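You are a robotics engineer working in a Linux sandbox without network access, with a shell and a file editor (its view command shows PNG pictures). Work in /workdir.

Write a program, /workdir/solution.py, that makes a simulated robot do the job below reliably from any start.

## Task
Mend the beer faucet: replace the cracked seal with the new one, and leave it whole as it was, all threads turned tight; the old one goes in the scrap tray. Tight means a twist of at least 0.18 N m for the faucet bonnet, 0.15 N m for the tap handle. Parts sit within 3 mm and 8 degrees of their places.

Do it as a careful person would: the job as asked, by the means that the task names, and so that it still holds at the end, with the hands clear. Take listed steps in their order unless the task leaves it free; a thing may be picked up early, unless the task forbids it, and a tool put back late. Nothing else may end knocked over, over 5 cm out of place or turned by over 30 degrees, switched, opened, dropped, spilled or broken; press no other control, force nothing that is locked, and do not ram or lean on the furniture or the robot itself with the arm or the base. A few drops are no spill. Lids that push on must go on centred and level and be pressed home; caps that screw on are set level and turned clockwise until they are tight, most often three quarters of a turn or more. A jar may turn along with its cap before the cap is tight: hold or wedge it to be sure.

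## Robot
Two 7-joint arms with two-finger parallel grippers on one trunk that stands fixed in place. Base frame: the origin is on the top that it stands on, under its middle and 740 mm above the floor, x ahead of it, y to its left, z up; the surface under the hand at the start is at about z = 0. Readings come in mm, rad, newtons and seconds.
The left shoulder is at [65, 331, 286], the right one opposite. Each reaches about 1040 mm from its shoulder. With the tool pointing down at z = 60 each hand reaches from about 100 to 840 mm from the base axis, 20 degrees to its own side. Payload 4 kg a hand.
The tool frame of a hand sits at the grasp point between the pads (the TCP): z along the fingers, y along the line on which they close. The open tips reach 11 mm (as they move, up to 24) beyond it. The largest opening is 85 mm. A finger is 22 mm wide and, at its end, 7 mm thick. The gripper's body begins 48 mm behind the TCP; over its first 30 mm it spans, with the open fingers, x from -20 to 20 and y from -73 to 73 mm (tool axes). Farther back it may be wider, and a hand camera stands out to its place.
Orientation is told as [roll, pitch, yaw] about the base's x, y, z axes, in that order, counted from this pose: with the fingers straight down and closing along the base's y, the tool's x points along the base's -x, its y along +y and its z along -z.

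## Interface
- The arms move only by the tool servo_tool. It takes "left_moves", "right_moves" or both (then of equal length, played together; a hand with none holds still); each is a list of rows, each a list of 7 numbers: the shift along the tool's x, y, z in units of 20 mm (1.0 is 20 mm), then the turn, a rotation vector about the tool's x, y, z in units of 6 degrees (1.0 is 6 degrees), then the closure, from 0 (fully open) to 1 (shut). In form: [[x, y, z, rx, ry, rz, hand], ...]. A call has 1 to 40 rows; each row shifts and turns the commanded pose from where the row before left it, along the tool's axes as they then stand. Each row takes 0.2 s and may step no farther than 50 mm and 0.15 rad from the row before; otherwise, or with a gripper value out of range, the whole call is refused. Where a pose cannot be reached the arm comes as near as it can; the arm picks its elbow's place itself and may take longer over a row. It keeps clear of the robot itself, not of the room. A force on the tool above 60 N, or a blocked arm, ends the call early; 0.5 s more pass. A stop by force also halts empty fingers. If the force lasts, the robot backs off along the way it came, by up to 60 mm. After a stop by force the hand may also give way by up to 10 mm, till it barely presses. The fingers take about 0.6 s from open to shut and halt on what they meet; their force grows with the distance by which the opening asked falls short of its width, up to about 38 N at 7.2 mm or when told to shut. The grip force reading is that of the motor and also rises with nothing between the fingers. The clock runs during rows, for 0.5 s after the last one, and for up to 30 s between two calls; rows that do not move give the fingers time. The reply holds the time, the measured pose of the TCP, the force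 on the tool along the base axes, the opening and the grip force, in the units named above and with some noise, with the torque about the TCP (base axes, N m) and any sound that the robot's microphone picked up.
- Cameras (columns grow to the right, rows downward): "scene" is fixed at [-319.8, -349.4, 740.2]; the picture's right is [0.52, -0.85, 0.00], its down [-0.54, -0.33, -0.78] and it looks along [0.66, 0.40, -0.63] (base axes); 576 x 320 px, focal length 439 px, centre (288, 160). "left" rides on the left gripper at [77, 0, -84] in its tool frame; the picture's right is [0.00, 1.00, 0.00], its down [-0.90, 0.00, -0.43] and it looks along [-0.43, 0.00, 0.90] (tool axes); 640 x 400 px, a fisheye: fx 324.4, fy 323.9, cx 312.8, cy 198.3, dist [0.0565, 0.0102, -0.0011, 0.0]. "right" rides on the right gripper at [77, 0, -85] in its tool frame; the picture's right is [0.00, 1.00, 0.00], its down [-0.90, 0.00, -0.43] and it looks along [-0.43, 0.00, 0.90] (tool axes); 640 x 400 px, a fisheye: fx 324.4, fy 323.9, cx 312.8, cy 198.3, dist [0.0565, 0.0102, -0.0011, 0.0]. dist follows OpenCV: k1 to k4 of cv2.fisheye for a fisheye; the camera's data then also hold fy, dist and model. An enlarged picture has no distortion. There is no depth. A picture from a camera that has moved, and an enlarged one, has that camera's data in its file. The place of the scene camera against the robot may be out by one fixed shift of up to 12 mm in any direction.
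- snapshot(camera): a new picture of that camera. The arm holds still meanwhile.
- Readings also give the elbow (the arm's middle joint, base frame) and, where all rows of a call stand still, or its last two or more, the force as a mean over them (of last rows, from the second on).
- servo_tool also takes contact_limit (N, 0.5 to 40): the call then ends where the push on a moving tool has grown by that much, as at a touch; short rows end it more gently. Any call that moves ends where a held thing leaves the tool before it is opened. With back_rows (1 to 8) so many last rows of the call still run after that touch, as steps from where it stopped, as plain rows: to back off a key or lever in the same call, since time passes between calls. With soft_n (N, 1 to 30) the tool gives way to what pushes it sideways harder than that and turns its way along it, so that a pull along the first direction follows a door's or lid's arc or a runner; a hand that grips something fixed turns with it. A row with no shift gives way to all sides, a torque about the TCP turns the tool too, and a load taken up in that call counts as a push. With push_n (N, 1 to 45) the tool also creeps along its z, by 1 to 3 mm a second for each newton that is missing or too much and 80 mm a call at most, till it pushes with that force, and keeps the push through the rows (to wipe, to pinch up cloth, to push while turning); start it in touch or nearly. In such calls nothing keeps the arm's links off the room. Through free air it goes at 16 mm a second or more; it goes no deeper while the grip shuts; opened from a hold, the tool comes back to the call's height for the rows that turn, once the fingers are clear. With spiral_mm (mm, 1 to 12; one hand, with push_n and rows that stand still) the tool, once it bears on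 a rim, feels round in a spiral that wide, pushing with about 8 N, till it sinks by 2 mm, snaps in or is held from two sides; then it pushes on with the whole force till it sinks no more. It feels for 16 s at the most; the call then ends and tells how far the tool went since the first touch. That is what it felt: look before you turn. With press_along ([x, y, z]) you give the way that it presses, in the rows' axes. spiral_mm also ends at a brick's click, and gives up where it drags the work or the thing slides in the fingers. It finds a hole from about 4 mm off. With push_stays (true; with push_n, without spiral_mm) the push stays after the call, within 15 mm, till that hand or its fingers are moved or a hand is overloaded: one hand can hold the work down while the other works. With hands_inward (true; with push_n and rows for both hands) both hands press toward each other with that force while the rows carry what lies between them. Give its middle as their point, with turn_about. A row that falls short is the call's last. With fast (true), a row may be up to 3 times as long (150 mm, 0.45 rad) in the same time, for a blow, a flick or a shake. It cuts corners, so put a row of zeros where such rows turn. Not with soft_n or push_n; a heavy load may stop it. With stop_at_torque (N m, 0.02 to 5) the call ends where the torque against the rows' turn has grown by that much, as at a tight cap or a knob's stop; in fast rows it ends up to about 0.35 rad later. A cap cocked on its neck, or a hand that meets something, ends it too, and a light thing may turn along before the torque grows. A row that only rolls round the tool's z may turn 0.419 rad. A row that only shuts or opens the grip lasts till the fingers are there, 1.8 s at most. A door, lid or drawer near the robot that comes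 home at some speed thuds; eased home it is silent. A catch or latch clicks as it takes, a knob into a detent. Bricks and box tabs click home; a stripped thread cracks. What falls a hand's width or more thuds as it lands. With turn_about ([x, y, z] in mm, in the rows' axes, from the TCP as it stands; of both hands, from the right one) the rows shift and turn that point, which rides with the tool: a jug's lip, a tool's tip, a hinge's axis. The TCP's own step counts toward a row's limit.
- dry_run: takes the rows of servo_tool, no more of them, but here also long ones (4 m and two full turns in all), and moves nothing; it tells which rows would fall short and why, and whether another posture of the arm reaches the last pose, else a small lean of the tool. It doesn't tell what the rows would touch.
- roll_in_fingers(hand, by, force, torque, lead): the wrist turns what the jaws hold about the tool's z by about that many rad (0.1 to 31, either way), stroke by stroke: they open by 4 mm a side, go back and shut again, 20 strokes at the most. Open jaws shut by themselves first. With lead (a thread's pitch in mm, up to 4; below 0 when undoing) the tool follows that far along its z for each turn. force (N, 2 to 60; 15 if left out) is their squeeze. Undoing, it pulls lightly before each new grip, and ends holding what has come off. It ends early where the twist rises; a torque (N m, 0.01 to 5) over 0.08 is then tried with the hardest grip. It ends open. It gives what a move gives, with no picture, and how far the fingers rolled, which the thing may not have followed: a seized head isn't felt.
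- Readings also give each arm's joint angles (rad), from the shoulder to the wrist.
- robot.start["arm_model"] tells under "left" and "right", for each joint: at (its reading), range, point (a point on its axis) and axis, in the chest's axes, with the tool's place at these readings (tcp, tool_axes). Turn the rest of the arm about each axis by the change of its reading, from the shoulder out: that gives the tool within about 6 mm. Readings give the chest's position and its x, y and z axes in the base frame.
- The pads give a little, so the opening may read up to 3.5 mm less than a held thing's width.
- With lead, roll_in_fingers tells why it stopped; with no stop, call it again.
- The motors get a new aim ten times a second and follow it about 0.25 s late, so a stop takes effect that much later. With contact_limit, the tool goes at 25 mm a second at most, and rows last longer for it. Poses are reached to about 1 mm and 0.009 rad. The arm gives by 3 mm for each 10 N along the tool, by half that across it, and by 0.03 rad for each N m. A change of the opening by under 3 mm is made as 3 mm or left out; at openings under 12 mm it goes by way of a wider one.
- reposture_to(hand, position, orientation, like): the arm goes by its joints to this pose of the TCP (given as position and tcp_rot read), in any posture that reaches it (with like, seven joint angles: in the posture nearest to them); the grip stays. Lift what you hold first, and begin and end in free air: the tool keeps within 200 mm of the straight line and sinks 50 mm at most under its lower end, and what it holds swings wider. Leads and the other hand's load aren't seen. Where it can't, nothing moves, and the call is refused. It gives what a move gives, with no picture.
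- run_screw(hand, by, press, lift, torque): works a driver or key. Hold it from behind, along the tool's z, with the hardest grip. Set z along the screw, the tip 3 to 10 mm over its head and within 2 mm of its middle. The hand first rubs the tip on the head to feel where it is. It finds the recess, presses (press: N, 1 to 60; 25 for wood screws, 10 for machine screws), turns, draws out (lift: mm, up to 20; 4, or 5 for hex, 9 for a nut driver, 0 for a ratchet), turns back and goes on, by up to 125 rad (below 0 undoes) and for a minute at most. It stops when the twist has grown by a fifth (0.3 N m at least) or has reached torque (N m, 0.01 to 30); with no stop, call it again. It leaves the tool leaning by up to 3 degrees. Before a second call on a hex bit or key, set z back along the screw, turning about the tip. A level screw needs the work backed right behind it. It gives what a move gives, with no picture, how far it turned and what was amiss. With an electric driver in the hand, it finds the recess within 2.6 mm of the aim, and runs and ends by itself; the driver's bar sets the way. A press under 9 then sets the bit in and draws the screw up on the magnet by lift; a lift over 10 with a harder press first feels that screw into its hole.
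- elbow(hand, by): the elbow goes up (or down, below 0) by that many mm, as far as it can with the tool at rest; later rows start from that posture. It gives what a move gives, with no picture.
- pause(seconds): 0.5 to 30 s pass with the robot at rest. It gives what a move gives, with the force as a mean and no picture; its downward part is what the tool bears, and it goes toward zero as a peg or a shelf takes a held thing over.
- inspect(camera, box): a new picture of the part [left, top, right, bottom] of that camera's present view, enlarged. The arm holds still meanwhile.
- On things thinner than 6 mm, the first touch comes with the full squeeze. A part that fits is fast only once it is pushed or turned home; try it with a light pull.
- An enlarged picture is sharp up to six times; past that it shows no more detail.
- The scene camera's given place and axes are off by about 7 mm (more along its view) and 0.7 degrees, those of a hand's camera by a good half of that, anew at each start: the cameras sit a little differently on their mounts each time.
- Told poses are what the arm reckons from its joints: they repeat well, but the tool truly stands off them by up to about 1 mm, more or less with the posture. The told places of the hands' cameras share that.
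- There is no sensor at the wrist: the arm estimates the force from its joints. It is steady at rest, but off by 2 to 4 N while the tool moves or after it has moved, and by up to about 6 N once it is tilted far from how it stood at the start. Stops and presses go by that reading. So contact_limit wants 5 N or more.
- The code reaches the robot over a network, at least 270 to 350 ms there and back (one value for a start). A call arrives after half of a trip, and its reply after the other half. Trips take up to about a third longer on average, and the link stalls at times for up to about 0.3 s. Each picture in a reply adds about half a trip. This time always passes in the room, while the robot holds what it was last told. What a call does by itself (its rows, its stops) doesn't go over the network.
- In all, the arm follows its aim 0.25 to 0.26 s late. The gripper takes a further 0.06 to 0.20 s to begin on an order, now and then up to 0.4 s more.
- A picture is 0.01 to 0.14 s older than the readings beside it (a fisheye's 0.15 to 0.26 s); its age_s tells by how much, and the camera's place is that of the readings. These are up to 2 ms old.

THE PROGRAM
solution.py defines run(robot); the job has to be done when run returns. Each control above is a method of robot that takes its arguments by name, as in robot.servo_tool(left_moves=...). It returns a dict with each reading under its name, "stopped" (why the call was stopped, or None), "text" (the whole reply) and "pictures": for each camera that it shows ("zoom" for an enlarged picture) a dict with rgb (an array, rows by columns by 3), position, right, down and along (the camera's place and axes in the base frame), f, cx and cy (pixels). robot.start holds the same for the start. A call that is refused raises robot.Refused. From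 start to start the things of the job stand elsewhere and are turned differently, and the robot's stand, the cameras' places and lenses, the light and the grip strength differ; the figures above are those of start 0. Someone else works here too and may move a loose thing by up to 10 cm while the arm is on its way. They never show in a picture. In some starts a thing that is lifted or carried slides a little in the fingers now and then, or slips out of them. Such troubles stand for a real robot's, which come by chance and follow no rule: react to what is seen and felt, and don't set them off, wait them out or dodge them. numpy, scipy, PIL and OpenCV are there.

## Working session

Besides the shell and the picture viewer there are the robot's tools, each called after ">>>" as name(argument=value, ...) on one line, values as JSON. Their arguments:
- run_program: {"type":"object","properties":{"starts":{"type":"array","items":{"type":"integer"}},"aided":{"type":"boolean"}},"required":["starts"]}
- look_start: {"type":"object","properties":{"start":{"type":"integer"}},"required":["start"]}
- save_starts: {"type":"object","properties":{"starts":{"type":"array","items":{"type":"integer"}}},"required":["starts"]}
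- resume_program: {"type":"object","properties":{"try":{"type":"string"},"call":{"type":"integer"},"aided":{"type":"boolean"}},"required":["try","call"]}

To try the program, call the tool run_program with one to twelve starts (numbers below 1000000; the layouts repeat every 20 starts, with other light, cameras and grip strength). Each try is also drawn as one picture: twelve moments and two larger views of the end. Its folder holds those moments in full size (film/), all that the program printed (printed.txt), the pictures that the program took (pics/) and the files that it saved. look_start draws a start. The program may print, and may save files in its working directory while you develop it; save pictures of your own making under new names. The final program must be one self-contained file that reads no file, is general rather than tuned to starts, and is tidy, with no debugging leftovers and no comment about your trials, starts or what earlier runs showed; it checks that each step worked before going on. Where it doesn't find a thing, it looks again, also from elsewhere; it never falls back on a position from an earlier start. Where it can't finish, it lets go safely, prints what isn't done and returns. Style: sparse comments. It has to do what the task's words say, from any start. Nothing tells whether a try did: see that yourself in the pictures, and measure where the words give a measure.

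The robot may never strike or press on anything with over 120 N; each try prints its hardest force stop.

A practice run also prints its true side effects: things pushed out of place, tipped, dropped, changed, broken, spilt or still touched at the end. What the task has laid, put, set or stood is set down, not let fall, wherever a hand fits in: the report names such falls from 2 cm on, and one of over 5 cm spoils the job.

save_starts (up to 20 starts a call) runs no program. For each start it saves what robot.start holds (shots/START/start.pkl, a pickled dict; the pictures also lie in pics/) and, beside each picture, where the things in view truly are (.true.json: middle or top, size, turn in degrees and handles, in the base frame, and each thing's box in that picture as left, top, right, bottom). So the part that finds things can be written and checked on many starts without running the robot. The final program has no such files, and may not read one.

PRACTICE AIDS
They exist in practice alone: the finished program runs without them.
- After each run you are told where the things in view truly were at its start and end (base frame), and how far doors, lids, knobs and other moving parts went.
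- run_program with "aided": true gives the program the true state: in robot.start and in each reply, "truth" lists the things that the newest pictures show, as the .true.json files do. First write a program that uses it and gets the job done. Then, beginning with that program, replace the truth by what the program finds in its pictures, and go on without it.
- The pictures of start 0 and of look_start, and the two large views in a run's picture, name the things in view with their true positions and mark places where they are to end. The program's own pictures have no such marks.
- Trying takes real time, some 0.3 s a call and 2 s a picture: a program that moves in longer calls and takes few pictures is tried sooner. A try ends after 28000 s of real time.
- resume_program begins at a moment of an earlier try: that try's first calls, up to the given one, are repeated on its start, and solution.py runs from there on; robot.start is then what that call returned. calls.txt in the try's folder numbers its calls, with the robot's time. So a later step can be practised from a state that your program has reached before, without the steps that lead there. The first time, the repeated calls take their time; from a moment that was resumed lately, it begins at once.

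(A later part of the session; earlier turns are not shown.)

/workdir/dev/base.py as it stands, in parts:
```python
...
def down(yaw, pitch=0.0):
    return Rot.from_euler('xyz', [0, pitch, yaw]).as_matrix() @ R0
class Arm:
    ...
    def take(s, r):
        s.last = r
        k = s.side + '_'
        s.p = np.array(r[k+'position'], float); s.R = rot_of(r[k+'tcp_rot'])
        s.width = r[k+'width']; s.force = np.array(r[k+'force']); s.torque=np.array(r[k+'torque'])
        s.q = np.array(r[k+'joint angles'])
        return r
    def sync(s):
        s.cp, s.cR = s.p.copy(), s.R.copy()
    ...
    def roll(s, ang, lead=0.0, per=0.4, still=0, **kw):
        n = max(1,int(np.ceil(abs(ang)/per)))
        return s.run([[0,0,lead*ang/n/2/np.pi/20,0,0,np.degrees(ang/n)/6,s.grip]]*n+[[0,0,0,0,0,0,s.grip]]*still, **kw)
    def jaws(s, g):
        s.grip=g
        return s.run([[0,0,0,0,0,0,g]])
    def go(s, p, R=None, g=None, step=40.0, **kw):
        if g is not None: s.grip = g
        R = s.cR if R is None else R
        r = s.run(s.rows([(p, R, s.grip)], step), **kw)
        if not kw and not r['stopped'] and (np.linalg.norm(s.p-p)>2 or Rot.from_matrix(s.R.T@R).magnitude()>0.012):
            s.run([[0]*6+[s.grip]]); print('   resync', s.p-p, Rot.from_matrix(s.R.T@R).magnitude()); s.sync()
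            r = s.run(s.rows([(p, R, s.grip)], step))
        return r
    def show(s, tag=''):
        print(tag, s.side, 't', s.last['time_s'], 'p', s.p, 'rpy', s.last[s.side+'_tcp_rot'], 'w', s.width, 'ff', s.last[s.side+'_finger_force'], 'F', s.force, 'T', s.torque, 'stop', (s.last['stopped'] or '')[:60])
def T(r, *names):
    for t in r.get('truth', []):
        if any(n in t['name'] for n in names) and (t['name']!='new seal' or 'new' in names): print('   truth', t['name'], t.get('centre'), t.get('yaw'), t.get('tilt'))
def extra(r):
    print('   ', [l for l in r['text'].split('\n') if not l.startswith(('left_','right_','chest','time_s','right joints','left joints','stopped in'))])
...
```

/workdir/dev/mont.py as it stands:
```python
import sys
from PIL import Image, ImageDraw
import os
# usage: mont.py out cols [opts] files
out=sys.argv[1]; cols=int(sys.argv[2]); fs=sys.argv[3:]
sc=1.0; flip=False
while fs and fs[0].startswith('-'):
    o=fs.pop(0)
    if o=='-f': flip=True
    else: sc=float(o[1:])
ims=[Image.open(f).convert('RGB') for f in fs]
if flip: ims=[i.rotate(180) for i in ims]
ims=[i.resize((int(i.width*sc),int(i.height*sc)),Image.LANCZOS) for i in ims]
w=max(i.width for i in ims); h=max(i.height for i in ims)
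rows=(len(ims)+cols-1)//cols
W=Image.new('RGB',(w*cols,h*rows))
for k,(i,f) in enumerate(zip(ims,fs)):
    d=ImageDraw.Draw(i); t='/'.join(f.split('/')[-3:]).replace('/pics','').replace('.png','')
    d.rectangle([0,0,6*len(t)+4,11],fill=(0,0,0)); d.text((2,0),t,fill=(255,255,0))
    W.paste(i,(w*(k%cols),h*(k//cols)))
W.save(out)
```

>>> resume_program(try="006_start0", call=124, aided=true)

```text
start 0: the program ran to its end; ended at 322 s after 89 calls; force stops 0; side effects: bf bonnet is still touched; picture: runs/008_start0/film.png
truly, at the start (base frame, mm): new seal middle [149.0, -122.0, 5.0], turned 135.0 degrees; brass ferrule middle [223.0, 40.0, 96.0], turned -90.0 degrees; faucet bonnet middle [223.0, 40.0, 77.0], turned -90.0 degrees; tap handle middle [223.0, 40.0, 136.0], turned -90.0 degrees; scrap top [294.0, 171.0, 4.0], turned -88.0 degrees; peg block middle [270.0, -150.0, 12.0], turned -90.0 degrees; faucet leaflet middle [518.0, 111.0, 133.0], turned -99.0 degrees; scrap tray middle [294.0, 171.0, 11.0], turned -88.0 degrees; long brown tile middle [328.0, 355.0, 6.0], turned -90.0 degrees; short white tile middle [195.0, 325.0, 6.0], turned 0.0 degrees; short black tile middle [270.0, 370.0, 6.0], turned -90.0 degrees; small teal tile middle [190.0, 384.0, 6.0], turned -90.0 degrees
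truly, at the end (base frame, mm): brass ferrule middle [331.0, -150.0, 18.0], turned 144.0 degrees; faucet bonnet middle [223.0, 40.0, 81.0], turned 142.0 degrees; tap handle middle [272.0, -149.0, 46.0], turned 90.0 degrees; cracked seal middle [295.0, 172.0, 9.0], turned -90.0 degrees; scrap top [294.0, 171.0, 4.0], turned -88.0 degrees; scrap tray middle [294.0, 171.0, 11.0], turned -88.0 degrees; peg block middle [271.0, -150.0, 12.0], turned -90.0 degrees; short white tile middle [195.0, 325.0, 6.0], turned 0.0 degrees; short black tile middle [270.0, 370.0, 6.0], turned -90.0 degrees; long brown tile middle [328.0, 355.0, 6.0], turned -90.0 degrees; small teal tile middle [190.0, 384.0, 6.0], turned -90.0 degrees; faucet leaflet middle [518.0, 111.0, 133.0], turned -99.0 degrees; large cream tile middle [205.0, 455.0, 6.0], turned 0.0 degrees; square black tile middle [305.0, 455.0, 6.0], turned -90.0 degrees
t hand): the force on the tool changed
    []
   truth new seal [221.0, 40.0, 107.0] 135.0 1
open right t 279.8 p [223.   40.  127.3] rpy [-0.004, -0.003, 0.005] w 38.4 ff 0.1 F [ 0.4 -1.6  0.1] T [0.36 0.09 0.18] stop 
   truth new seal [224.0, 41.0, 74.0] 153.0 0
   truth new seal [224.0, 41.0, 74.0] 153.0 0
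grip ring right t 288.1 p [329.4 -59.4  24.8] rpy [0.005, -0.002, -0.004] w 18.4 ff 37.6 F [-0.7 -2.1  0.9] T [ 0.39 -0.12  0.26] stop 
   truth new seal [224.0, 41.0, 74.0] 153.0 0
   truth friction ring [330.0, -59.0, 4.0] -90.0 0
up right t 289.7 p [329.  -60.7 185. ] rpy [0.005, -0.003, -0.004] w 18.4 ff 37.4 F [-1.1 -0.5 -2.1] T [ 0.15 -0.1  -0.1 ] stop 
   truth friction ring [330.0, -60.0, 164.0] -90.0 0
over right t 292.5 p [222.7  39.9 144.3] rpy [0.003, -0.003, -0.004] w 18.4 ff 37.6 F [-0.7 -1.  -0.2] T [ 0.12 -0.18  0.19] stop 
   truth new seal [224.0, 41.0, 74.0] 153.0 0
   truth friction ring [223.0, 40.0, 124.0] -90.0 0
down right t 297.7 p [222.3  40.7 102.8] rpy [0.005, -0.003, -0.004] w 18.4 ff 37.9 F [-1.  -3.3  7.6] T [ 0.12 -0.04  0.42] stop 
    []
   truth new seal [224.0, 41.0, 74.0] 153.0 0
   truth friction ring [223.0, 41.0, 82.0] -90.0 0
open right t 300.5 p [222.   40.6 102.7] rpy [0.003, -0.002, -0.004] w 38.4 ff 0.2 F [-1.1 -1.8 -0.4] T [0.22 0.03 0.37] stop 
   truth new seal [224.0, 41.0, 74.0] 153.0 0
   truth friction ring [223.0, 41.0, 82.0] -90.0 0
   truth new seal [224.0, 41.0, 74.0] 153.0 0
   truth friction ring [223.0, 41.0, 82.0] -90.0 0
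   resync [-1.4  0.4 -1.3] 0.0053829341131648315
grip bonnet right t 310.9 p [ 210.3 -149.    42.7] rpy [0.002, 0.003, 0.003] w 29.2 ff 37.5 F [ 0.  -1.4  1.8] T [0.13 0.08 0.23] stop 
   truth new seal [224.0, 41.0, 74.0] 153.0 0
   truth faucet bonnet [210.0, -149.0, 25.0] 142.0 0
up right t 312.6 p [ 210.2 -149.8  184.5] rpy [0.002, 0.003, 0.003] w 29.2 ff 37.4 F [-0.2 -1.5 -3.2] T [ 0.38  0.09 -0.04] stop 
   truth faucet bonnet [210.0, -149.0, 167.0] 142.0 0
over right t 315.6 p [222.2  39.9 145.2] rpy [0.002, 0.002, 0.004] w 29.2 ff 38.0 F [-1.4 -1.1 -0.4] T [ 0.05 -0.07  0.14] stop 
   truth new seal [224.0, 41.0, 74.0] 153.0 0
   truth faucet bonnet [222.0, 40.0, 128.0] 142.0 0
down right t 321.2 p [223.2  39.8  98.8] rpy [0.002, 0.003, 0.004] w 29.2 ff 37.5 F [-0.8 -1.6  1.7] T [ 0.18 -0.06  0.18] stop stopped in row 13 (right hand): the force on the tool change
    []
   truth new seal [224.0, 41.0, 74.0] 153.0 0
   truth faucet bonnet [223.0, 40.0, 81.0] 142.0 0
```

```bash
cd /workdir; D=$(ls -d runs/* | tail -1); echo $D; tail -1 $D/calls.txt; cat $D/printed.txt | grep -v '^ *\[\]' | cut -c1-170 | tail -n +18 | head -30; P=$D/pics; python3 dev/mont.py /tmp/a.png 3 -f -0.6 $(ls $P/*zoom.png | tail -n +4)
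```

```text
runs/008_start0
213 322.0 s inspect
lift right t 237.0 p [223.8  40.5 149.1] rpy [-0.002, 0.007, -0.007] w 18.4 ff 37.5 F [ 0.6 -1.4 -1.5] T [0.06 0.15 0.03] stop 
   truth friction ring [330.0, -59.0, 4.0] -90.0 0
   truth cracked seal [223.0, 41.0, 129.0] -90.0 0
   resync [ -0.6 -86.4 -59.3] 0.0020000000000000104
down right t 248.1 p [295.4 171.7  29.1] rpy [-0.002, 0.006, -0.007] w 18.4 ff 37.7 F [-0.9  0.2  1.4] T [ 0.04 -0.05  0.05] stop stopped in row 6 (right hand): the force
   truth cracked seal [295.0, 172.0, 9.0] -90.0 0
   truth cracked seal [295.0, 172.0, 9.0] -90.0 0
   truth cracked seal [295.0, 172.0, 9.0] -90.0 0
   resync [-0.3 -1.3 -0.9] 0.0028284268890438878
grip new seal right t 264.4 p [ 150.2 -120.4   25.2] rpy [-0.004, -0.002, 0.005] w 18.4 ff 37.9 F [-0.6 -2.6  2.1] T [ 0.5  -0.06  0.31] stop 
   truth new seal [149.0, -120.0, 5.0] 135.0 0
up right t 266.0 p [ 148.9 -122.4  184.7] rpy [-0.004, -0.002, 0.005] w 18.4 ff 38.3 F [-0.4 -0.7 -4.3] T [ 0.15  0.06 -0.08] stop 
   resync [-0.4 -6.4 -4.3] 0.00200000000000001
over right t 273.0 p [222.7  40.5 144.8] rpy [-0.004, -0.002, 0.005] w 18.4 ff 37.8 F [-0.4 -1.3 -0.6] T [ 0.17 -0.11  0.18] stop 
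   truth new seal [221.0, 41.0, 124.0] 135.0 0
down right t 277.4 p [223.   40.  127.3] rpy [-0.004, -0.003, 0.005] w 18.4 ff 38.4 F [ 1.  -2.1  0.6] T [0.34 0.09 0.18] stop stopped in row 8 (right hand): the force on
   truth new seal [221.0, 40.0, 107.0] 135.0 1
open right t 279.8 p [223.   40.  127.3] rpy [-0.004, -0.003, 0.005] w 38.4 ff 0.1 F [ 0.4 -1.6  0.1] T [0.36 0.09 0.18] stop 
   truth new seal [224.0, 41.0, 74.0] 153.0 0
   truth new seal [224.0, 41.0, 74.0] 153.0 0
grip ring right t 288.1 p [329.4 -59.4  24.8] rpy [0.005, -0.002, -0.004] w 18.4 ff 37.6 F [-0.7 -2.1  0.9] T [ 0.39 -0.12  0.26] stop 
   truth new seal [224.0, 41.0, 74.0] 153.0 0
   truth friction ring [330.0, -59.0, 4.0] -90.0 0
up right t 289.7 p [329.  -60.7 185. ] rpy [0.005, -0.003, -0.004] w 18.4 ff 37.4 F [-1.1 -0.5 -2.1] T [ 0.15 -0.1  -0.1 ] stop 
   truth friction ring [330.0, -60.0, 164.0] -90.0 0
over right t 292.5 p [222.7  39.9 144.3] rpy [0.003, -0.003, -0.004] w 18.4 ff 37.6 F [-0.7 -1.  -0.2] T [ 0.12 -0.18  0.19] stop 
   truth new seal [224.0, 41.0, 74.0] 153.0 0
   truth friction ring [223.0, 40.0, 124.0] -90.0 0
down right t 297.7 p [222.3  40.7 102.8] rpy [0.005, -0.003, -0.004] w 18.4 ff 37.9 F [-1.  -3.3  7.6] T [ 0.12 -0.04  0.42] stop 
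   truth new seal [224.0, 41.0, 74.0] 153.0 0
```

View /tmp/a.png

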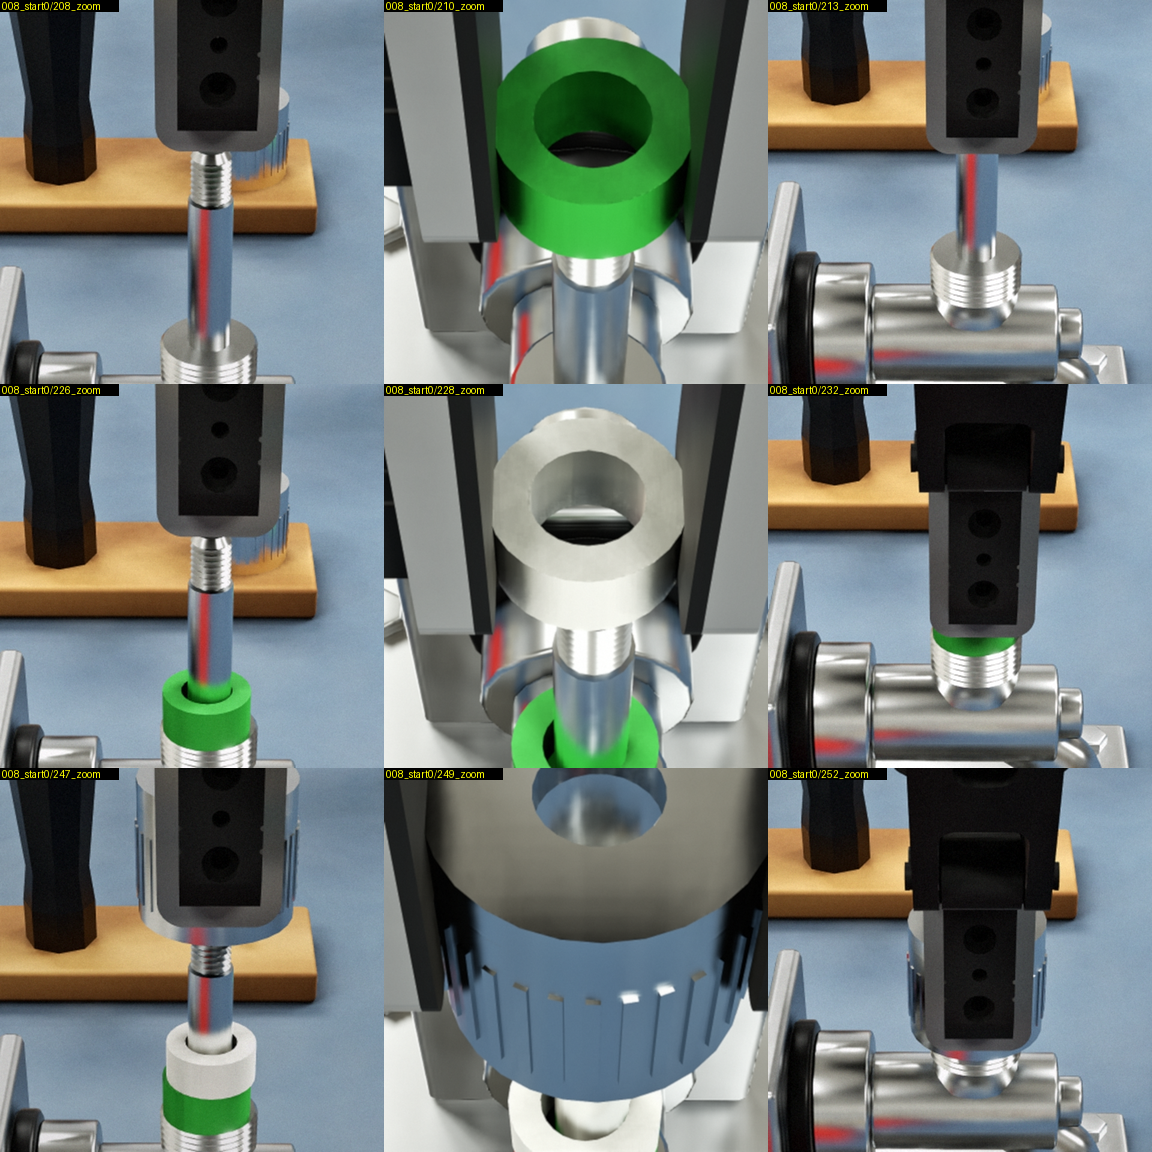

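```bash
cd /workdir; cat dev/base.py > solution.py; cat >> solution.py <<'EOF'
Z=[0,0,0,0,0,0]
def run(robot):
    A = Arm(robot, 'right'); L = Arm(robot,'left'); A.grip=1.0
    L.go([260,260,260]); 
    A.jaws(0.5); A.go([223,40,98],down(0.6)); 
    n=0
    for i in range(9):
        A.jaws(1.0)
        r=A.roll(np.pi,1.25,still=0,stop_at_torque=0.3); A.show('roll'); T(r,'bonnet'); extra(r)
        if r['stopped']:
            print(r['stopped'])
            r=A.take(robot.pause(seconds=0.5)); A.show('pause'); T(r,'bonnet')
            n+=1
        r=A.jaws(0.5); A.show('open'); T(r,'bonnet')
        z=A.cp[2]
        y=A.last['right_tcp_rot'][2]
        if n>=2: break
        if r['stopped'] is None and abs((y-0.6)%(2*np.pi)-np.pi)<0.1: A.roll(-np.pi)
        else: A.roll(-((0.6-y)%(2*np.pi))); A.go([223,40,z],down(0.6))
EOF
```

```text
(no output)
```

>>> resume_program(try="008_start0", call=213, aided=true)

```text
start 0: the program ran to its end; ended at 372 s after 25 calls; force stops 0; side effects: none; picture: runs/009_start0/film.png
truly, at the start (base frame, mm): new seal middle [149.0, -122.0, 5.0], turned 135.0 degrees; brass ferrule middle [223.0, 40.0, 96.0], turned -90.0 degrees; faucet bonnet middle [223.0, 40.0, 77.0], turned -90.0 degrees; tap handle middle [223.0, 40.0, 136.0], turned -90.0 degrees; scrap top [294.0, 171.0, 4.0], turned -88.0 degrees; peg block middle [270.0, -150.0, 12.0], turned -90.0 degrees; faucet leaflet middle [518.0, 111.0, 133.0], turned -99.0 degrees; scrap tray middle [294.0, 171.0, 11.0], turned -88.0 degrees; long brown tile middle [328.0, 355.0, 6.0], turned -90.0 degrees; short white tile middle [195.0, 325.0, 6.0], turned 0.0 degrees; short black tile middle [270.0, 370.0, 6.0], turned -90.0 degrees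; small teal tile middle [190.0, 384.0, 6.0], turned -90.0 degrees
truly, at the end (base frame, mm): new seal middle [224.0, 41.0, 74.0], turned 153.0 degrees; friction ring middle [223.0, 41.0, 82.0], turned -90.0 degrees; brass ferrule middle [331.0, -150.0, 18.0], turned 144.0 degrees; faucet bonnet middle [223.0, 40.0, 78.0], turned -177.0 degrees; tap handle middle [272.0, -149.0, 46.0], turned 90.0 degrees; cracked seal middle [295.0, 172.0, 9.0], turned -90.0 degrees; scrap top [294.0, 171.0, 4.0], turned -88.0 degrees; scrap tray middle [294.0, 171.0, 11.0], turned -88.0 degrees; peg block middle [271.0, -150.0, 12.0], turned -90.0 degrees; short white tile middle [195.0, 325.0, 6.0], turned 0.0 degrees; short black tile middle [270.0, 370.0, 6.0], turned -90.0 degrees; long brown tile middle [328.0, 355.0, 6.0], turned -90.0 degrees; faucet leaflet middle [518.0, 111.0, 133.0], turned -99.0 degrees; square black tile middle [305.0, 455.0, 6.0], turned -90.0 degrees
[223.5  39.2  97.1] rpy [0.0, 0.0, -2.548] w 28.8 ff 37.8 F [-1.7 -5.4  0.4] T [0.18 0.23 0.03] stop 
   truth faucet bonnet [223.0, 40.0, 81.0] -39.0 0
    []
open right t 333.9 p [222.9  40.5  97. ] rpy [0.0, 0.0, -2.54] w 42.8 ff 0.0 F [-0.7 -2.2 -0.5] T [ 0.36 -0.11  0.05] stop 
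   truth faucet bonnet [223.0, 40.0, 81.0] -39.0 0
roll right t 341.6 p [223.6  39.3  96.3] rpy [-0.002, 0.0, -2.543] w 28.8 ff 37.4 F [-0.9 -4.5 -0.8] T [-0.14 -0.03  0.02] stop 
   truth faucet bonnet [223.0, 40.0, 80.0] 141.0 0
    []
open right t 343.9 p [223.6  39.4  96.3] rpy [-0.002, 0.002, -2.55] w 42.8 ff 0.0 F [-1.2 -1.3 -1.9] T [ 0.27 -0.07  0.05] stop 
   truth faucet bonnet [223.0, 40.0, 80.0] 140.0 0
roll right t 351.2 p [222.9  39.7  95.6] rpy [-0.003, 0.002, -0.796] w 28.8 ff 37.5 F [-0.2 -2.2 -1.2] T [0.13 0.04 0.21] stop stopped in row 4 (right hand): the torque grew by the amount
   truth faucet bonnet [223.0, 40.0, 79.0] 60.0 0
    []
stopped in row 4 (right hand): the torque grew by the amount asked; the commanded pose is now the measured one
pause right t 352.5 p [222.9  39.7  95.6] rpy [-0.003, 0.002, -0.796] w 28.8 ff 37.9 F [-0.4 -1.3 -1.3] T [0.15 0.06 0.2 ] stop 
   truth faucet bonnet [223.0, 40.0, 79.0] 60.0 0
open right t 353.9 p [222.9  39.7  95.5] rpy [-0.003, 0.002, -0.796] w 42.8 ff 0.0 F [-0.5 -1.  -1.4] T [0.16 0.06 0.24] stop 
   truth faucet bonnet [223.0, 40.0, 79.0] 60.0 0
roll right t 361.3 p [223.7  39.7  94.9] rpy [-0.002, -0.001, -2.545] w 29.6 ff 37.9 F [ 1.8 -8.4 -0.1] T [0.22 0.15 0.12] stop 
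   truth faucet bonnet [223.0, 40.0, 79.0] -121.0 0
    []
open right t 363.3 p [223.7  39.9  95. ] rpy [-0.002, 0.0, -2.552] w 42.4 ff 0.2 F [-0.5 -3.1 -1. ] T [0.16 0.11 0.05] stop 
   truth faucet bonnet [223.0, 40.0, 79.0] -121.0 0
roll right t 369.7 p [223.6  39.5  94.6] rpy [-0.004, 0.0, -0.353] w 29.2 ff 38.5 F [ 0.6 -1.3  0.9] T [ 0.26 -0.13  0.05] stop stopped in row 3 (right hand): the torque grew by the amount
   truth faucet bonnet [223.0, 40.0, 78.0] -178.0 0
    []
stopped in row 3 (right hand): the torque grew by the amount asked; the commanded pose is now the measured one
pause right t 371.1 p [223.7  39.5  94.6] rpy [-0.004, 0.0, -0.351] w 29.2 ff 37.7 F [-0.2 -1.1  0.5] T [ 0.27 -0.11  0.06] stop 
   truth faucet bonnet [223.0, 40.0, 78.0] -177.0 0
open right t 372.3 p [223.6  39.4  94.5] rpy [-0.003, 0.0, -0.349] w 42.0 ff 0.0 F [-0.4 -1.5  0.6] T [ 0.32 -0.08  0.08] stop 
   truth faucet bonnet [223.0, 40.0, 78.0] -177.0 0
```

```bash
cd /workdir; D=$(ls -d runs/* | tail -1); echo $D; tail -1 $D/calls.txt; cat $D/printed.txt | grep -v '^ *\[\]' | cut -c1-220 | head -30
```

```text
runs/009_start0
238 372.3 s servo_tool
roll right t 332.5 p [223.5  39.2  97.1] rpy [0.0, 0.0, -2.548] w 28.8 ff 37.8 F [-1.7 -5.4  0.4] T [0.18 0.23 0.03] stop 
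   truth faucet bonnet [223.0, 40.0, 81.0] -39.0 0
open right t 333.9 p [222.9  40.5  97. ] rpy [0.0, 0.0, -2.54] w 42.8 ff 0.0 F [-0.7 -2.2 -0.5] T [ 0.36 -0.11  0.05] stop 
   truth faucet bonnet [223.0, 40.0, 81.0] -39.0 0
roll right t 341.6 p [223.6  39.3  96.3] rpy [-0.002, 0.0, -2.543] w 28.8 ff 37.4 F [-0.9 -4.5 -0.8] T [-0.14 -0.03  0.02] stop 
   truth faucet bonnet [223.0, 40.0, 80.0] 141.0 0
open right t 343.9 p [223.6  39.4  96.3] rpy [-0.002, 0.002, -2.55] w 42.8 ff 0.0 F [-1.2 -1.3 -1.9] T [ 0.27 -0.07  0.05] stop 
   truth faucet bonnet [223.0, 40.0, 80.0] 140.0 0
roll right t 351.2 p [222.9  39.7  95.6] rpy [-0.003, 0.002, -0.796] w 28.8 ff 37.5 F [-0.2 -2.2 -1.2] T [0.13 0.04 0.21] stop stopped in row 4 (right hand): the torque grew by the amount
   truth faucet bonnet [223.0, 40.0, 79.0] 60.0 0
stopped in row 4 (right hand): the torque grew by the amount asked; the commanded pose is now the measured one
pause right t 352.5 p [222.9  39.7  95.6] rpy [-0.003, 0.002, -0.796] w 28.8 ff 37.9 F [-0.4 -1.3 -1.3] T [0.15 0.06 0.2 ] stop 
   truth faucet bonnet [223.0, 40.0, 79.0] 60.0 0
open right t 353.9 p [222.9  39.7  95.5] rpy [-0.003, 0.002, -0.796] w 42.8 ff 0.0 F [-0.5 -1.  -1.4] T [0.16 0.06 0.24] stop 
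   truth faucet bonnet [223.0, 40.0, 79.0] 60.0 0
roll right t 361.3 p [223.7  39.7  94.9] rpy [-0.002, -0.001, -2.545] w 29.6 ff 37.9 F [ 1.8 -8.4 -0.1] T [0.22 0.15 0.12] stop 
   truth faucet bonnet [223.0, 40.0, 79.0] -121.0 0
open right t 363.3 p [223.7  39.9  95. ] rpy [-0.002, 0.0, -2.552] w 42.4 ff 0.2 F [-0.5 -3.1 -1. ] T [0.16 0.11 0.05] stop 
   truth faucet bonnet [223.0, 40.0, 79.0] -121.0 0
roll right t 369.7 p [223.6  39.5  94.6] rpy [-0.004, 0.0, -0.353] w 29.2 ff 38.5 F [ 0.6 -1.3  0.9] T [ 0.26 -0.13  0.05] stop stopped in row 3 (right hand): the torque grew by the amount
   truth faucet bonnet [223.0, 40.0, 78.0] -178.0 0
stopped in row 3 (right hand): the torque grew by the amount asked; the commanded pose is now the measured one
pause right t 371.1 p [223.7  39.5  94.6] rpy [-0.004, 0.0, -0.351] w 29.2 ff 37.7 F [-0.2 -1.1  0.5] T [ 0.27 -0.11  0.06] stop 
   truth faucet bonnet [223.0, 40.0, 78.0] -177.0 0
open right t 372.3 p [223.6  39.4  94.5] rpy [-0.003, 0.0, -0.349] w 42.0 ff 0.0 F [-0.4 -1.5  0.6] T [ 0.32 -0.08  0.08] stop 
   truth faucet bonnet [223.0, 40.0, 78.0] -177.0 0
```

```bash
cd /workdir; cat >> dev/base.py <<'EOF'
def yawof(r,name):
    return [(t['yaw'],t['centre'][2]) for t in r['truth'] if t['name']==name][0]
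def snd(r):
    return [l for l in r['text'].split('\n') if not l.startswith(('left_','right_','chest','time_s','right joints','left joints'))]
EOF
cat dev/base.py > solution.py; cat >> solution.py <<'EOF'
Z=[0,0,0,0,0,0]
def run(robot):
    A = Arm(robot, 'right'); L = Arm(robot,'left'); A.grip=0.5
    A.go([223,40,95],down(0.6)); 
    def log(tag,r): print(tag, 'hand %.1f'%np.degrees(r['right_tcp_rot'][2]), yawof(r,'faucet bonnet'), 'w',A.width,'ff',r['right_finger_force'],'Tz',A.torque[2],'F',A.force, snd(r))
    A.jaws(1.0); log('r',A.roll(np.pi,1.25)); A.jaws(0.5); A.roll(-np.pi)
    for g in (0.68,0.68,1.0):
        log('grip',A.jaws(g))
        for i in range(10):
            log('r',A.roll(0.35,0,still=2))
        log('open',A.jaws(0.5)); log('still',A.roll(0,still=2)); A.roll(-3.5)
EOF
```

```text
(no output)
```

>>> resume_program(try="009_start0", call=238, aided=true)

```text
start 0: the program ran to its end; ended at 454 s after 47 calls; force stops 0; side effects: none; picture: runs/010_start0/film.png
truly, at the start (base frame, mm): new seal middle [149.0, -122.0, 5.0], turned 135.0 degrees; brass ferrule middle [223.0, 40.0, 96.0], turned -90.0 degrees; faucet bonnet middle [223.0, 40.0, 77.0], turned -90.0 degrees; tap handle middle [223.0, 40.0, 136.0], turned -90.0 degrees; scrap top [294.0, 171.0, 4.0], turned -88.0 degrees; peg block middle [270.0, -150.0, 12.0], turned -90.0 degrees; faucet leaflet middle [518.0, 111.0, 133.0], turned -99.0 degrees; scrap tray middle [294.0, 171.0, 11.0], turned -88.0 degrees; long brown tile middle [328.0, 355.0, 6.0], turned -90.0 degrees; short white tile middle [195.0, 325.0, 6.0], turned 0.0 degrees; short black tile middle [270.0, 370.0, 6.0], turned -90.0 degrees; small teal tile middle [190.0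, 384.0, 6.0], turned -90.0 degrees
truly, at the end (base frame, mm): brass ferrule middle [331.0, -150.0, 18.0], turned 144.0 degrees; faucet bonnet middle [223.0, 40.0, 77.0], turned 116.0 degrees; tap handle middle [272.0, -149.0, 46.0], turned 90.0 degrees; cracked seal middle [295.0, 172.0, 9.0], turned -90.0 degrees; scrap top [294.0, 171.0, 4.0], turned -88.0 degrees; scrap tray middle [294.0, 171.0, 11.0], turned -88.0 degrees; peg block middle [271.0, -150.0, 12.0], turned -90.0 degrees; short white tile middle [195.0, 325.0, 6.0], turned 0.0 degrees; short black tile middle [270.0, 370.0, 6.0], turned -90.0 degrees; long brown tile middle [328.0, 355.0, 6.0], turned -90.0 degrees; small teal tile middle [190.0, 384.0, 6.0], turned -90.0 degrees; faucet leaflet middle [518.0, 111.0, 133.0], turned -99.0 degrees; square black tile middle [305.0, 455.0, 6.0], turned -90.0 degrees; large cream tile middle [205.0, 455.0, 6.0], turned 0.0 degrees
F [-2.9 -2.5 -0.2] []
r hand -66.0 (-97.0, 77.0) w 29.6 ff 17.2 Tz 0.3 F [-3.2 -3.2  0.1] []
r hand -86.1 (-116.0, 77.0) w 29.6 ff 16.9 Tz 0.11 F [-3.1 -2.1 -0.4] []
r hand -106.3 (-136.0, 77.0) w 29.6 ff 16.8 Tz 0.18 F [-1.5 -1.2  0. ] []
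r hand -126.4 (-156.0, 77.0) w 29.6 ff 17.1 Tz 0.12 F [-0.4 -4.5 -2.2] []
r hand -146.6 (-176.0, 77.0) w 29.6 ff 17.4 Tz 0.14 F [ 0.1 -4.1 -3. ] []
r hand -166.7 (165.0, 77.0) w 29.6 ff 16.9 Tz 0.16 F [-0.8 -6.  -3.3] []
open hand -166.5 (164.0, 77.0) w 42.8 ff 0.0 Tz 0.19 F [-1.1 -1.5 -0.9] []
still hand -166.5 (164.0, 77.0) w 42.8 ff 0.0 Tz 0.19 F [-1.1 -1.5 -0.8] []
grip hand 34.2 (164.0, 77.0) w 29.2 ff 18.2 Tz 0.11 F [ 0.1 -5.5  0. ] []
r hand 14.1 (145.0, 77.0) w 29.2 ff 18.1 Tz 0.31 F [ 1.3 -3.7  0.2] []
r hand -5.8 (133.0, 77.0) w 29.2 ff 17.7 Tz 0.3 F [-2.8 -2.1 -1.4] []
r hand -25.9 (129.0, 77.0) w 29.6 ff 18.2 Tz 0.14 F [-1.1 -3.1 -2. ] []
r hand -45.8 (129.0, 77.0) w 29.2 ff 18.6 Tz 0.16 F [-1.9 -4.   0.3] []
r hand -66.2 (129.0, 77.0) w 28.4 ff 17.9 Tz 0.25 F [-1.8 -2.9 -1.5] []
r hand -86.1 (127.0, 77.0) w 29.6 ff 19.9 Tz 0.17 F [-3.1 -0.5 -2.3] []
r hand -105.9 (127.0, 77.0) w 29.2 ff 20.3 Tz 0.0 F [-1.6 -4.  -0.6] []
r hand -126.3 (127.0, 77.0) w 28.8 ff 17.6 Tz 0.14 F [-0.2 -1.9  0.1] []
r hand -146.3 (127.0, 77.0) w 29.6 ff 20.3 Tz 0.22 F [-0.5 -2.4 -0.2] []
r hand -166.3 (126.0, 77.0) w 29.2 ff 19.5 Tz 0.17 F [ 1.2 -5.3  1.6] []
open hand -166.3 (126.0, 77.0) w 42.4 ff 0.0 Tz 0.08 F [-0.2 -2.7 -0.7] []
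still hand -166.3 (126.0, 77.0) w 42.4 ff 0.1 Tz 0.07 F [-0.2 -2.8 -0.8] []
grip hand 34.3 (126.0, 77.0) w 29.6 ff 37.8 Tz 0.35 F [-0.3 -1.7 -1.6] []
r hand 14.7 (122.0, 77.0) w 28.8 ff 37.8 Tz 0.54 F [ 0.6 -4.3 -0.6] []
r hand -5.5 (120.0, 77.0) w 29.6 ff 37.8 Tz 0.15 F [-0.2 -3.  -1.1] []
r hand -25.7 (119.0, 77.0) w 29.6 ff 37.6 Tz 0.3 F [-0.9 -4.6 -0.5] []
r hand -45.8 (119.0, 77.0) w 28.4 ff 38.1 Tz 0.17 F [-2.  -4.6  0.3] []
r hand -66.0 (117.0, 77.0) w 29.6 ff 37.4 Tz 0.3 F [-2.  -3.3 -0.7] []
r hand -85.4 (117.0, 77.0) w 29.2 ff 38.3 Tz 0.43 F [-1.8  0.6  0.5] []
r hand -106.1 (117.0, 77.0) w 29.2 ff 37.8 Tz 0.18 F [-2.6 -4.3  3.5] []
r hand -126.2 (117.0, 77.0) w 29.6 ff 38.1 Tz 0.11 F [ 0.4 -1.  -0.7] []
r hand -145.5 (116.0, 77.0) w 29.2 ff 38.1 Tz 0.4 F [-2.7 -3.2 -0.4] []
r hand -166.3 (116.0, 77.0) w 28.8 ff 37.5 Tz 0.22 F [ 1.9 -4.7  0.3] []
open hand -166.4 (116.0, 77.0) w 42.8 ff 0.0 Tz 0.19 F [-0.3 -2.6 -1.3] []
still hand -166.3 (116.0, 77.0) w 42.8 ff 0.1 Tz 0.2 F [-0.3 -2.6 -1.3] []
```

```bash
cd /workdir; D=$(ls -d runs/* | tail -1); echo $D; tail -1 $D/calls.txt; cat $D/printed.txt | grep -v '^ *\[\]' | cut -c1-220 | head -20
```

```text
runs/010_start0
285 453.9 s servo_tool
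r hand -145.6 (3.0, 78.0) w 29.6 ff 37.5 Tz 0.15 F [-0.8 -6.   0.5] []
grip hand 34.2 (3.0, 78.0) w 29.6 ff 17.0 Tz 0.19 F [ 0.8 -3.3  0.3] []
r hand 14.2 (-17.0, 78.0) w 29.6 ff 16.6 Tz 0.2 F [ 1.  -4.8  0.4] []
r hand -6.3 (-37.0, 78.0) w 29.6 ff 17.3 Tz 0.18 F [ 1.2 -1.6  1.1] []
r hand -25.9 (-57.0, 77.0) w 29.6 ff 17.1 Tz 0.13 F [-0.5 -0.6 -1.4] []
r hand -45.9 (-77.0, 77.0) w 29.6 ff 17.2 Tz 0.11 F [-2.9 -2.5 -0.2] []
r hand -66.0 (-97.0, 77.0) w 29.6 ff 17.2 Tz 0.3 F [-3.2 -3.2  0.1] []
r hand -86.1 (-116.0, 77.0) w 29.6 ff 16.9 Tz 0.11 F [-3.1 -2.1 -0.4] []
r hand -106.3 (-136.0, 77.0) w 29.6 ff 16.8 Tz 0.18 F [-1.5 -1.2  0. ] []
r hand -126.4 (-156.0, 77.0) w 29.6 ff 17.1 Tz 0.12 F [-0.4 -4.5 -2.2] []
r hand -146.6 (-176.0, 77.0) w 29.6 ff 17.4 Tz 0.14 F [ 0.1 -4.1 -3. ] []
r hand -166.7 (165.0, 77.0) w 29.6 ff 16.9 Tz 0.16 F [-0.8 -6.  -3.3] []
open hand -166.5 (164.0, 77.0) w 42.8 ff 0.0 Tz 0.19 F [-1.1 -1.5 -0.9] []
still hand -166.5 (164.0, 77.0) w 42.8 ff 0.0 Tz 0.19 F [-1.1 -1.5 -0.8] []
grip hand 34.2 (164.0, 77.0) w 29.2 ff 18.2 Tz 0.11 F [ 0.1 -5.5  0. ] []
r hand 14.1 (145.0, 77.0) w 29.2 ff 18.1 Tz 0.31 F [ 1.3 -3.7  0.2] []
r hand -5.8 (133.0, 77.0) w 29.2 ff 17.7 Tz 0.3 F [-2.8 -2.1 -1.4] []
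r hand -25.9 (129.0, 77.0) w 29.6 ff 18.2 Tz 0.14 F [-1.1 -3.1 -2. ] []
r hand -45.8 (129.0, 77.0) w 29.2 ff 18.6 Tz 0.16 F [-1.9 -4.   0.3] []
r hand -66.2 (129.0, 77.0) w 28.4 ff 17.9 Tz 0.25 F [-1.8 -2.9 -1.5] []
```

```bash
cd /workdir; cat dev/base.py > solution.py; cat >> solution.py <<'EOF'
Z=[0,0,0,0,0,0]
def run(robot):
    A = Arm(robot, 'right'); L = Arm(robot,'left'); A.grip=0.5
    A.go([223,40,95],down(0.6)); 
    def log(tag,r): print(tag, 't',r['time_s'],'hand %.1f'%np.degrees(r['right_tcp_rot'][2]), 'z',A.p[2], yawof(r,'faucet bonnet'), 'w',A.width,'ff',r['right_finger_force'],'Tz',A.torque[2],'F',A.force, [s[:110] for s in snd(r)])
    for tq in (0.3,0.4,0.5,0.6,0.8):
        for k in range(2):
            A.jaws(1.0)
            log('tq %.1f'%tq, A.roll(0.8,0,per=0.05,stop_at_torque=tq))
        A.jaws(0.5); A.go([223,40,95],down(0.6))
    for tq in (0.2,0.4,0.8):
        log('rif %.1f'%tq, A.take(robot.roll_in_fingers(hand='right',by=2.0,force=38,torque=tq,lead=1.25))); A.sync(); A.grip=0.5
        A.go([223,40,95],down(0.6))
    log('grip',A.jaws(1.0))
    for i in range(4):
        log('pull',A.run([[0,0,-0.2,0,0,0,1.0]]))
    log('pull',A.run([[0,0,-0.1,0,0,0,1.0]]*4,contact_limit=30))
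    A.jaws(0.5)
EOF
```

```text
(no output)
```

>>> resume_program(try="010_start0", call=285, aided=true)

```text
start 0: the program ran to its end; ended at 583 s after 46 calls; force stops 0; side effects: none; picture: runs/011_start0/film.png
truly, at the start (base frame, mm): new seal middle [149.0, -122.0, 5.0], turned 135.0 degrees; brass ferrule middle [223.0, 40.0, 96.0], turned -90.0 degrees; faucet bonnet middle [223.0, 40.0, 77.0], turned -90.0 degrees; tap handle middle [223.0, 40.0, 136.0], turned -90.0 degrees; scrap top [294.0, 171.0, 4.0], turned -88.0 degrees; peg block middle [270.0, -150.0, 12.0], turned -90.0 degrees; faucet leaflet middle [518.0, 111.0, 133.0], turned -99.0 degrees; scrap tray middle [294.0, 171.0, 11.0], turned -88.0 degrees; long brown tile middle [328.0, 355.0, 6.0], turned -90.0 degrees; short white tile middle [195.0, 325.0, 6.0], turned 0.0 degrees; short black tile middle [270.0, 370.0, 6.0], turned -90.0 degrees; small teal tile middle [190.0, 384.0, 6.0], turned -90.0 degrees
truly, at the end (base frame, mm): brass ferrule middle [331.0, -150.0, 18.0], turned 144.0 degrees; faucet bonnet middle [223.0, 40.0, 77.0], turned 110.0 degrees; tap handle middle [272.0, -149.0, 46.0], turned 90.0 degrees; cracked seal middle [295.0, 172.0, 9.0], turned -90.0 degrees; scrap top [294.0, 171.0, 4.0], turned -88.0 degrees; scrap tray middle [294.0, 171.0, 11.0], turned -88.0 degrees; peg block middle [271.0, -150.0, 12.0], turned -90.0 degrees; short white tile middle [195.0, 325.0, 6.0], turned 0.0 degrees; short black tile middle [270.0, 370.0, 6.0], turned -90.0 degrees; long brown tile middle [328.0, 355.0, 6.0], turned -90.0 degrees; small teal tile middle [190.0, 384.0, 6.0], turned -90.0 degrees; faucet leaflet middle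 [518.0, 111.0, 133.0], turned -99.0 degrees; square black tile middle [305.0, 455.0, 6.0], turned -90.0 degrees; large cream tile middle [205.0, 455.0, 6.0], turned 0.0 degrees
tq 0.3 t 458.8 hand 34.0 z 94.7 (116.0, 77.0) w 29.2 ff 38.2 Tz 0.15 F [ 0.9 -1.4  0.3] ['stopped in row 2 (right hand): the torque grew by the amount asked; the commanded pose is now the measured one']
tq 0.3 t 464.6 hand -11.4 z 94.4 (116.0, 77.0) w 29.2 ff 38.1 Tz 0.27 F [-0.9 -6.6  0.3] []
tq 0.4 t 473.4 hand 7.5 z 94.4 (115.0, 77.0) w 28.8 ff 37.7 Tz 0.17 F [-0.8 -2.3  0.1] ['stopped in row 11 (right hand): the torque grew by the amount asked; the commanded pose is now the measured on']
tq 0.4 t 479.6 hand -37.8 z 93.9 (114.0, 77.0) w 29.6 ff 37.6 Tz 0.56 F [-1.9 -0.4 -0.3] []
tq 0.5 t 491.6 hand -10.9 z 94.7 (114.0, 77.0) w 29.6 ff 37.6 Tz 0.29 F [ 0.7 -3.7 -1.1] []
tq 0.5 t 495.0 hand -21.2 z 94.7 (114.0, 77.0) w 29.2 ff 37.7 Tz 0.14 F [-1.2 -1.6 -1.9] ['stopped in row 4 (right hand): the torque grew by the amount asked; the commanded pose is now the measured one']
tq 0.6 t 505.1 hand -10.8 z 94.3 (113.0, 77.0) w 29.6 ff 37.7 Tz 0.18 F [-1.6 -2.5 -1.6] []
tq 0.6 t 510.1 hand -55.8 z 95.2 (113.0, 77.0) w 28.8 ff 38.1 Tz 0.58 F [-0.7 -1.8 -2.9] []
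   resync [0.2 0.2 0.1] 0.009486829778693672
tq 0.8 t 524.0 hand -11.1 z 94.7 (112.0, 77.0) w 29.6 ff 38.3 Tz 0.42 F [-0.6 -2.3 -1. ] []
tq 0.8 t 529.1 hand -56.1 z 94.4 (111.0, 77.0) w 28.8 ff 38.2 Tz 0.63 F [ 0.5 -1.4 -0.2] []
rif 0.2 t 545.7 hand 34.7 z 94.5 (111.0, 77.0) w 44.0 ff 0.1 Tz 0.31 F [-0.8 -1.7 -2.4] ['fingers rolled: 0.0', 'strokes: 2', 'stopped: the twist at the wrist rose to the torque asked for']
rif 0.4 t 559.1 hand 33.2 z 95.3 (111.0, 77.0) w 42.8 ff 0.3 Tz 0.15 F [-1.1 -1.5 -1.2] ['fingers rolled: 0.0', 'strokes: 2', 'stopped: the twist at the wrist rose to the torque asked for']
rif 0.8 t 569.6 hand -80.2 z 94.6 (110.0, 77.0) w 43.2 ff 0.0 Tz 0.13 F [-0.3 -2.5 -0.6] ['fingers rolled: 2.007', 'strokes: 2']
grip t 575.3 hand 34.2 z 95.0 (110.0, 77.0) w 28.8 ff 37.2 Tz 0.32 F [-0.9 -2.5 -0.3] []
pull t 576.4 hand 34.3 z 95.0 (110.0, 77.0) w 28.8 ff 37.5 Tz 0.09 F [-0.6  0.  -9. ] []
pull t 577.4 hand 34.3 z 95.1 (110.0, 77.0) w 28.8 ff 37.6 Tz 0.27 F [  0.2   3.1 -19.8] []
pull t 578.4 hand 34.5 z 99.0 (110.0, 77.0) w 28.8 ff 37.7 Tz 0.27 F [ -0.9   1.3 -20. ] []
pull t 579.5 hand 34.4 z 102.6 (110.0, 77.0) w 28.8 ff 38.0 Tz 0.2 F [ -1.3   0.3 -21.9] []
pull t 581.1 hand 34.4 z 106.4 (110.0, 77.0) w 28.8 ff 38.1 Tz 0.29 F [  0.8   4.1 -32.9] []
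```

```bash
cd /workdir; D=$(ls -d runs/* | tail -1); echo $D; tail -1 $D/calls.txt; cat $D/printed.txt | grep -v '^ *\[\]' | cut -c1-320 | head -12
```

```text
runs/011_start0
331 582.9 s servo_tool
tq 0.3 t 458.8 hand 34.0 z 94.7 (116.0, 77.0) w 29.2 ff 38.2 Tz 0.15 F [ 0.9 -1.4  0.3] ['stopped in row 2 (right hand): the torque grew by the amount asked; the commanded pose is now the measured one']
tq 0.3 t 464.6 hand -11.4 z 94.4 (116.0, 77.0) w 29.2 ff 38.1 Tz 0.27 F [-0.9 -6.6  0.3] []
tq 0.4 t 473.4 hand 7.5 z 94.4 (115.0, 77.0) w 28.8 ff 37.7 Tz 0.17 F [-0.8 -2.3  0.1] ['stopped in row 11 (right hand): the torque grew by the amount asked; the commanded pose is now the measured on']
tq 0.4 t 479.6 hand -37.8 z 93.9 (114.0, 77.0) w 29.6 ff 37.6 Tz 0.56 F [-1.9 -0.4 -0.3] []
tq 0.5 t 491.6 hand -10.9 z 94.7 (114.0, 77.0) w 29.6 ff 37.6 Tz 0.29 F [ 0.7 -3.7 -1.1] []
tq 0.5 t 495.0 hand -21.2 z 94.7 (114.0, 77.0) w 29.2 ff 37.7 Tz 0.14 F [-1.2 -1.6 -1.9] ['stopped in row 4 (right hand): the torque grew by the amount asked; the commanded pose is now the measured one']
tq 0.6 t 505.1 hand -10.8 z 94.3 (113.0, 77.0) w 29.6 ff 37.7 Tz 0.18 F [-1.6 -2.5 -1.6] []
tq 0.6 t 510.1 hand -55.8 z 95.2 (113.0, 77.0) w 28.8 ff 38.1 Tz 0.58 F [-0.7 -1.8 -2.9] []
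   resync [0.2 0.2 0.1] 0.009486829778693672
tq 0.8 t 524.0 hand -11.1 z 94.7 (112.0, 77.0) w 29.6 ff 38.3 Tz 0.42 F [-0.6 -2.3 -1. ] []
tq 0.8 t 529.1 hand -56.1 z 94.4 (111.0, 77.0) w 28.8 ff 38.2 Tz 0.63 F [ 0.5 -1.4 -0.2] []
rif 0.2 t 545.7 hand 34.7 z 94.5 (111.0, 77.0) w 44.0 ff 0.1 Tz 0.31 F [-0.8 -1.7 -2.4] ['fingers rolled: 0.0', 'strokes: 2', 'stopped: the twist at the wrist rose to the torque asked for']
```

```bash
cd /workdir
cat dev/base.py > solution.py; cat >> solution.py <<'EOF'
import json
def run(robot):
    A = Arm(robot, 'right'); L = Arm(robot,'left')
    truth={t['name']:t for t in robot.start['truth']}
    def shot(cam='right'):
        r=robot.snapshot(camera=cam)
        truth.update({t['name']:t for t in r['truth']})
    r=L.go([L.p[0],max(L.p[1],150),450]); r=L.go([380,430,450]); A.take(r)
    A.go([320,-30,350],down(0)); shot()
    for k in range(3):
        A.roll(np.pi/2); shot(); print(A.q)
    A.roll(-1.5*np.pi)
    json.dump(truth,open('truth.json','w'))
    def dry(H,way):
        rows=[]; p,R=H.cp,H.cR
        for p1,R1,extra_roll in way:
            rv=Rot.from_matrix(R.T@R1).as_rotvec()
            if extra_roll is not None: rv=np.array([0,0,extra_roll])
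            rows.append([*(R.T@(np.array(p1)-p)/20).tolist(),*(np.degrees(rv)/6).tolist(),0.5]); p=np.array(p1,float); R=R@Rot.from_rotvec(rv).as_matrix()
        return robot.dry_run(**{H.side+'_moves':rows})
    for name in ('new seal','scrap tray'):
        c=np.array(truth[name]['centre']); print(name,c)
        for yaw in (0,-90,-180,-270):
            y=np.radians(yaw)
            r=dry(A,[([320,-30,350],down(y),-y),([c[0],c[1],200],down(y),None),([c[0],c[1],26],down(y),None)])
            print('  ',yaw,r['text'][:330].replace('\n',' | '))
    print({k:v for k,v in r.items() if k not in('truth','text')})
EOF
```

```text
(no output)
```

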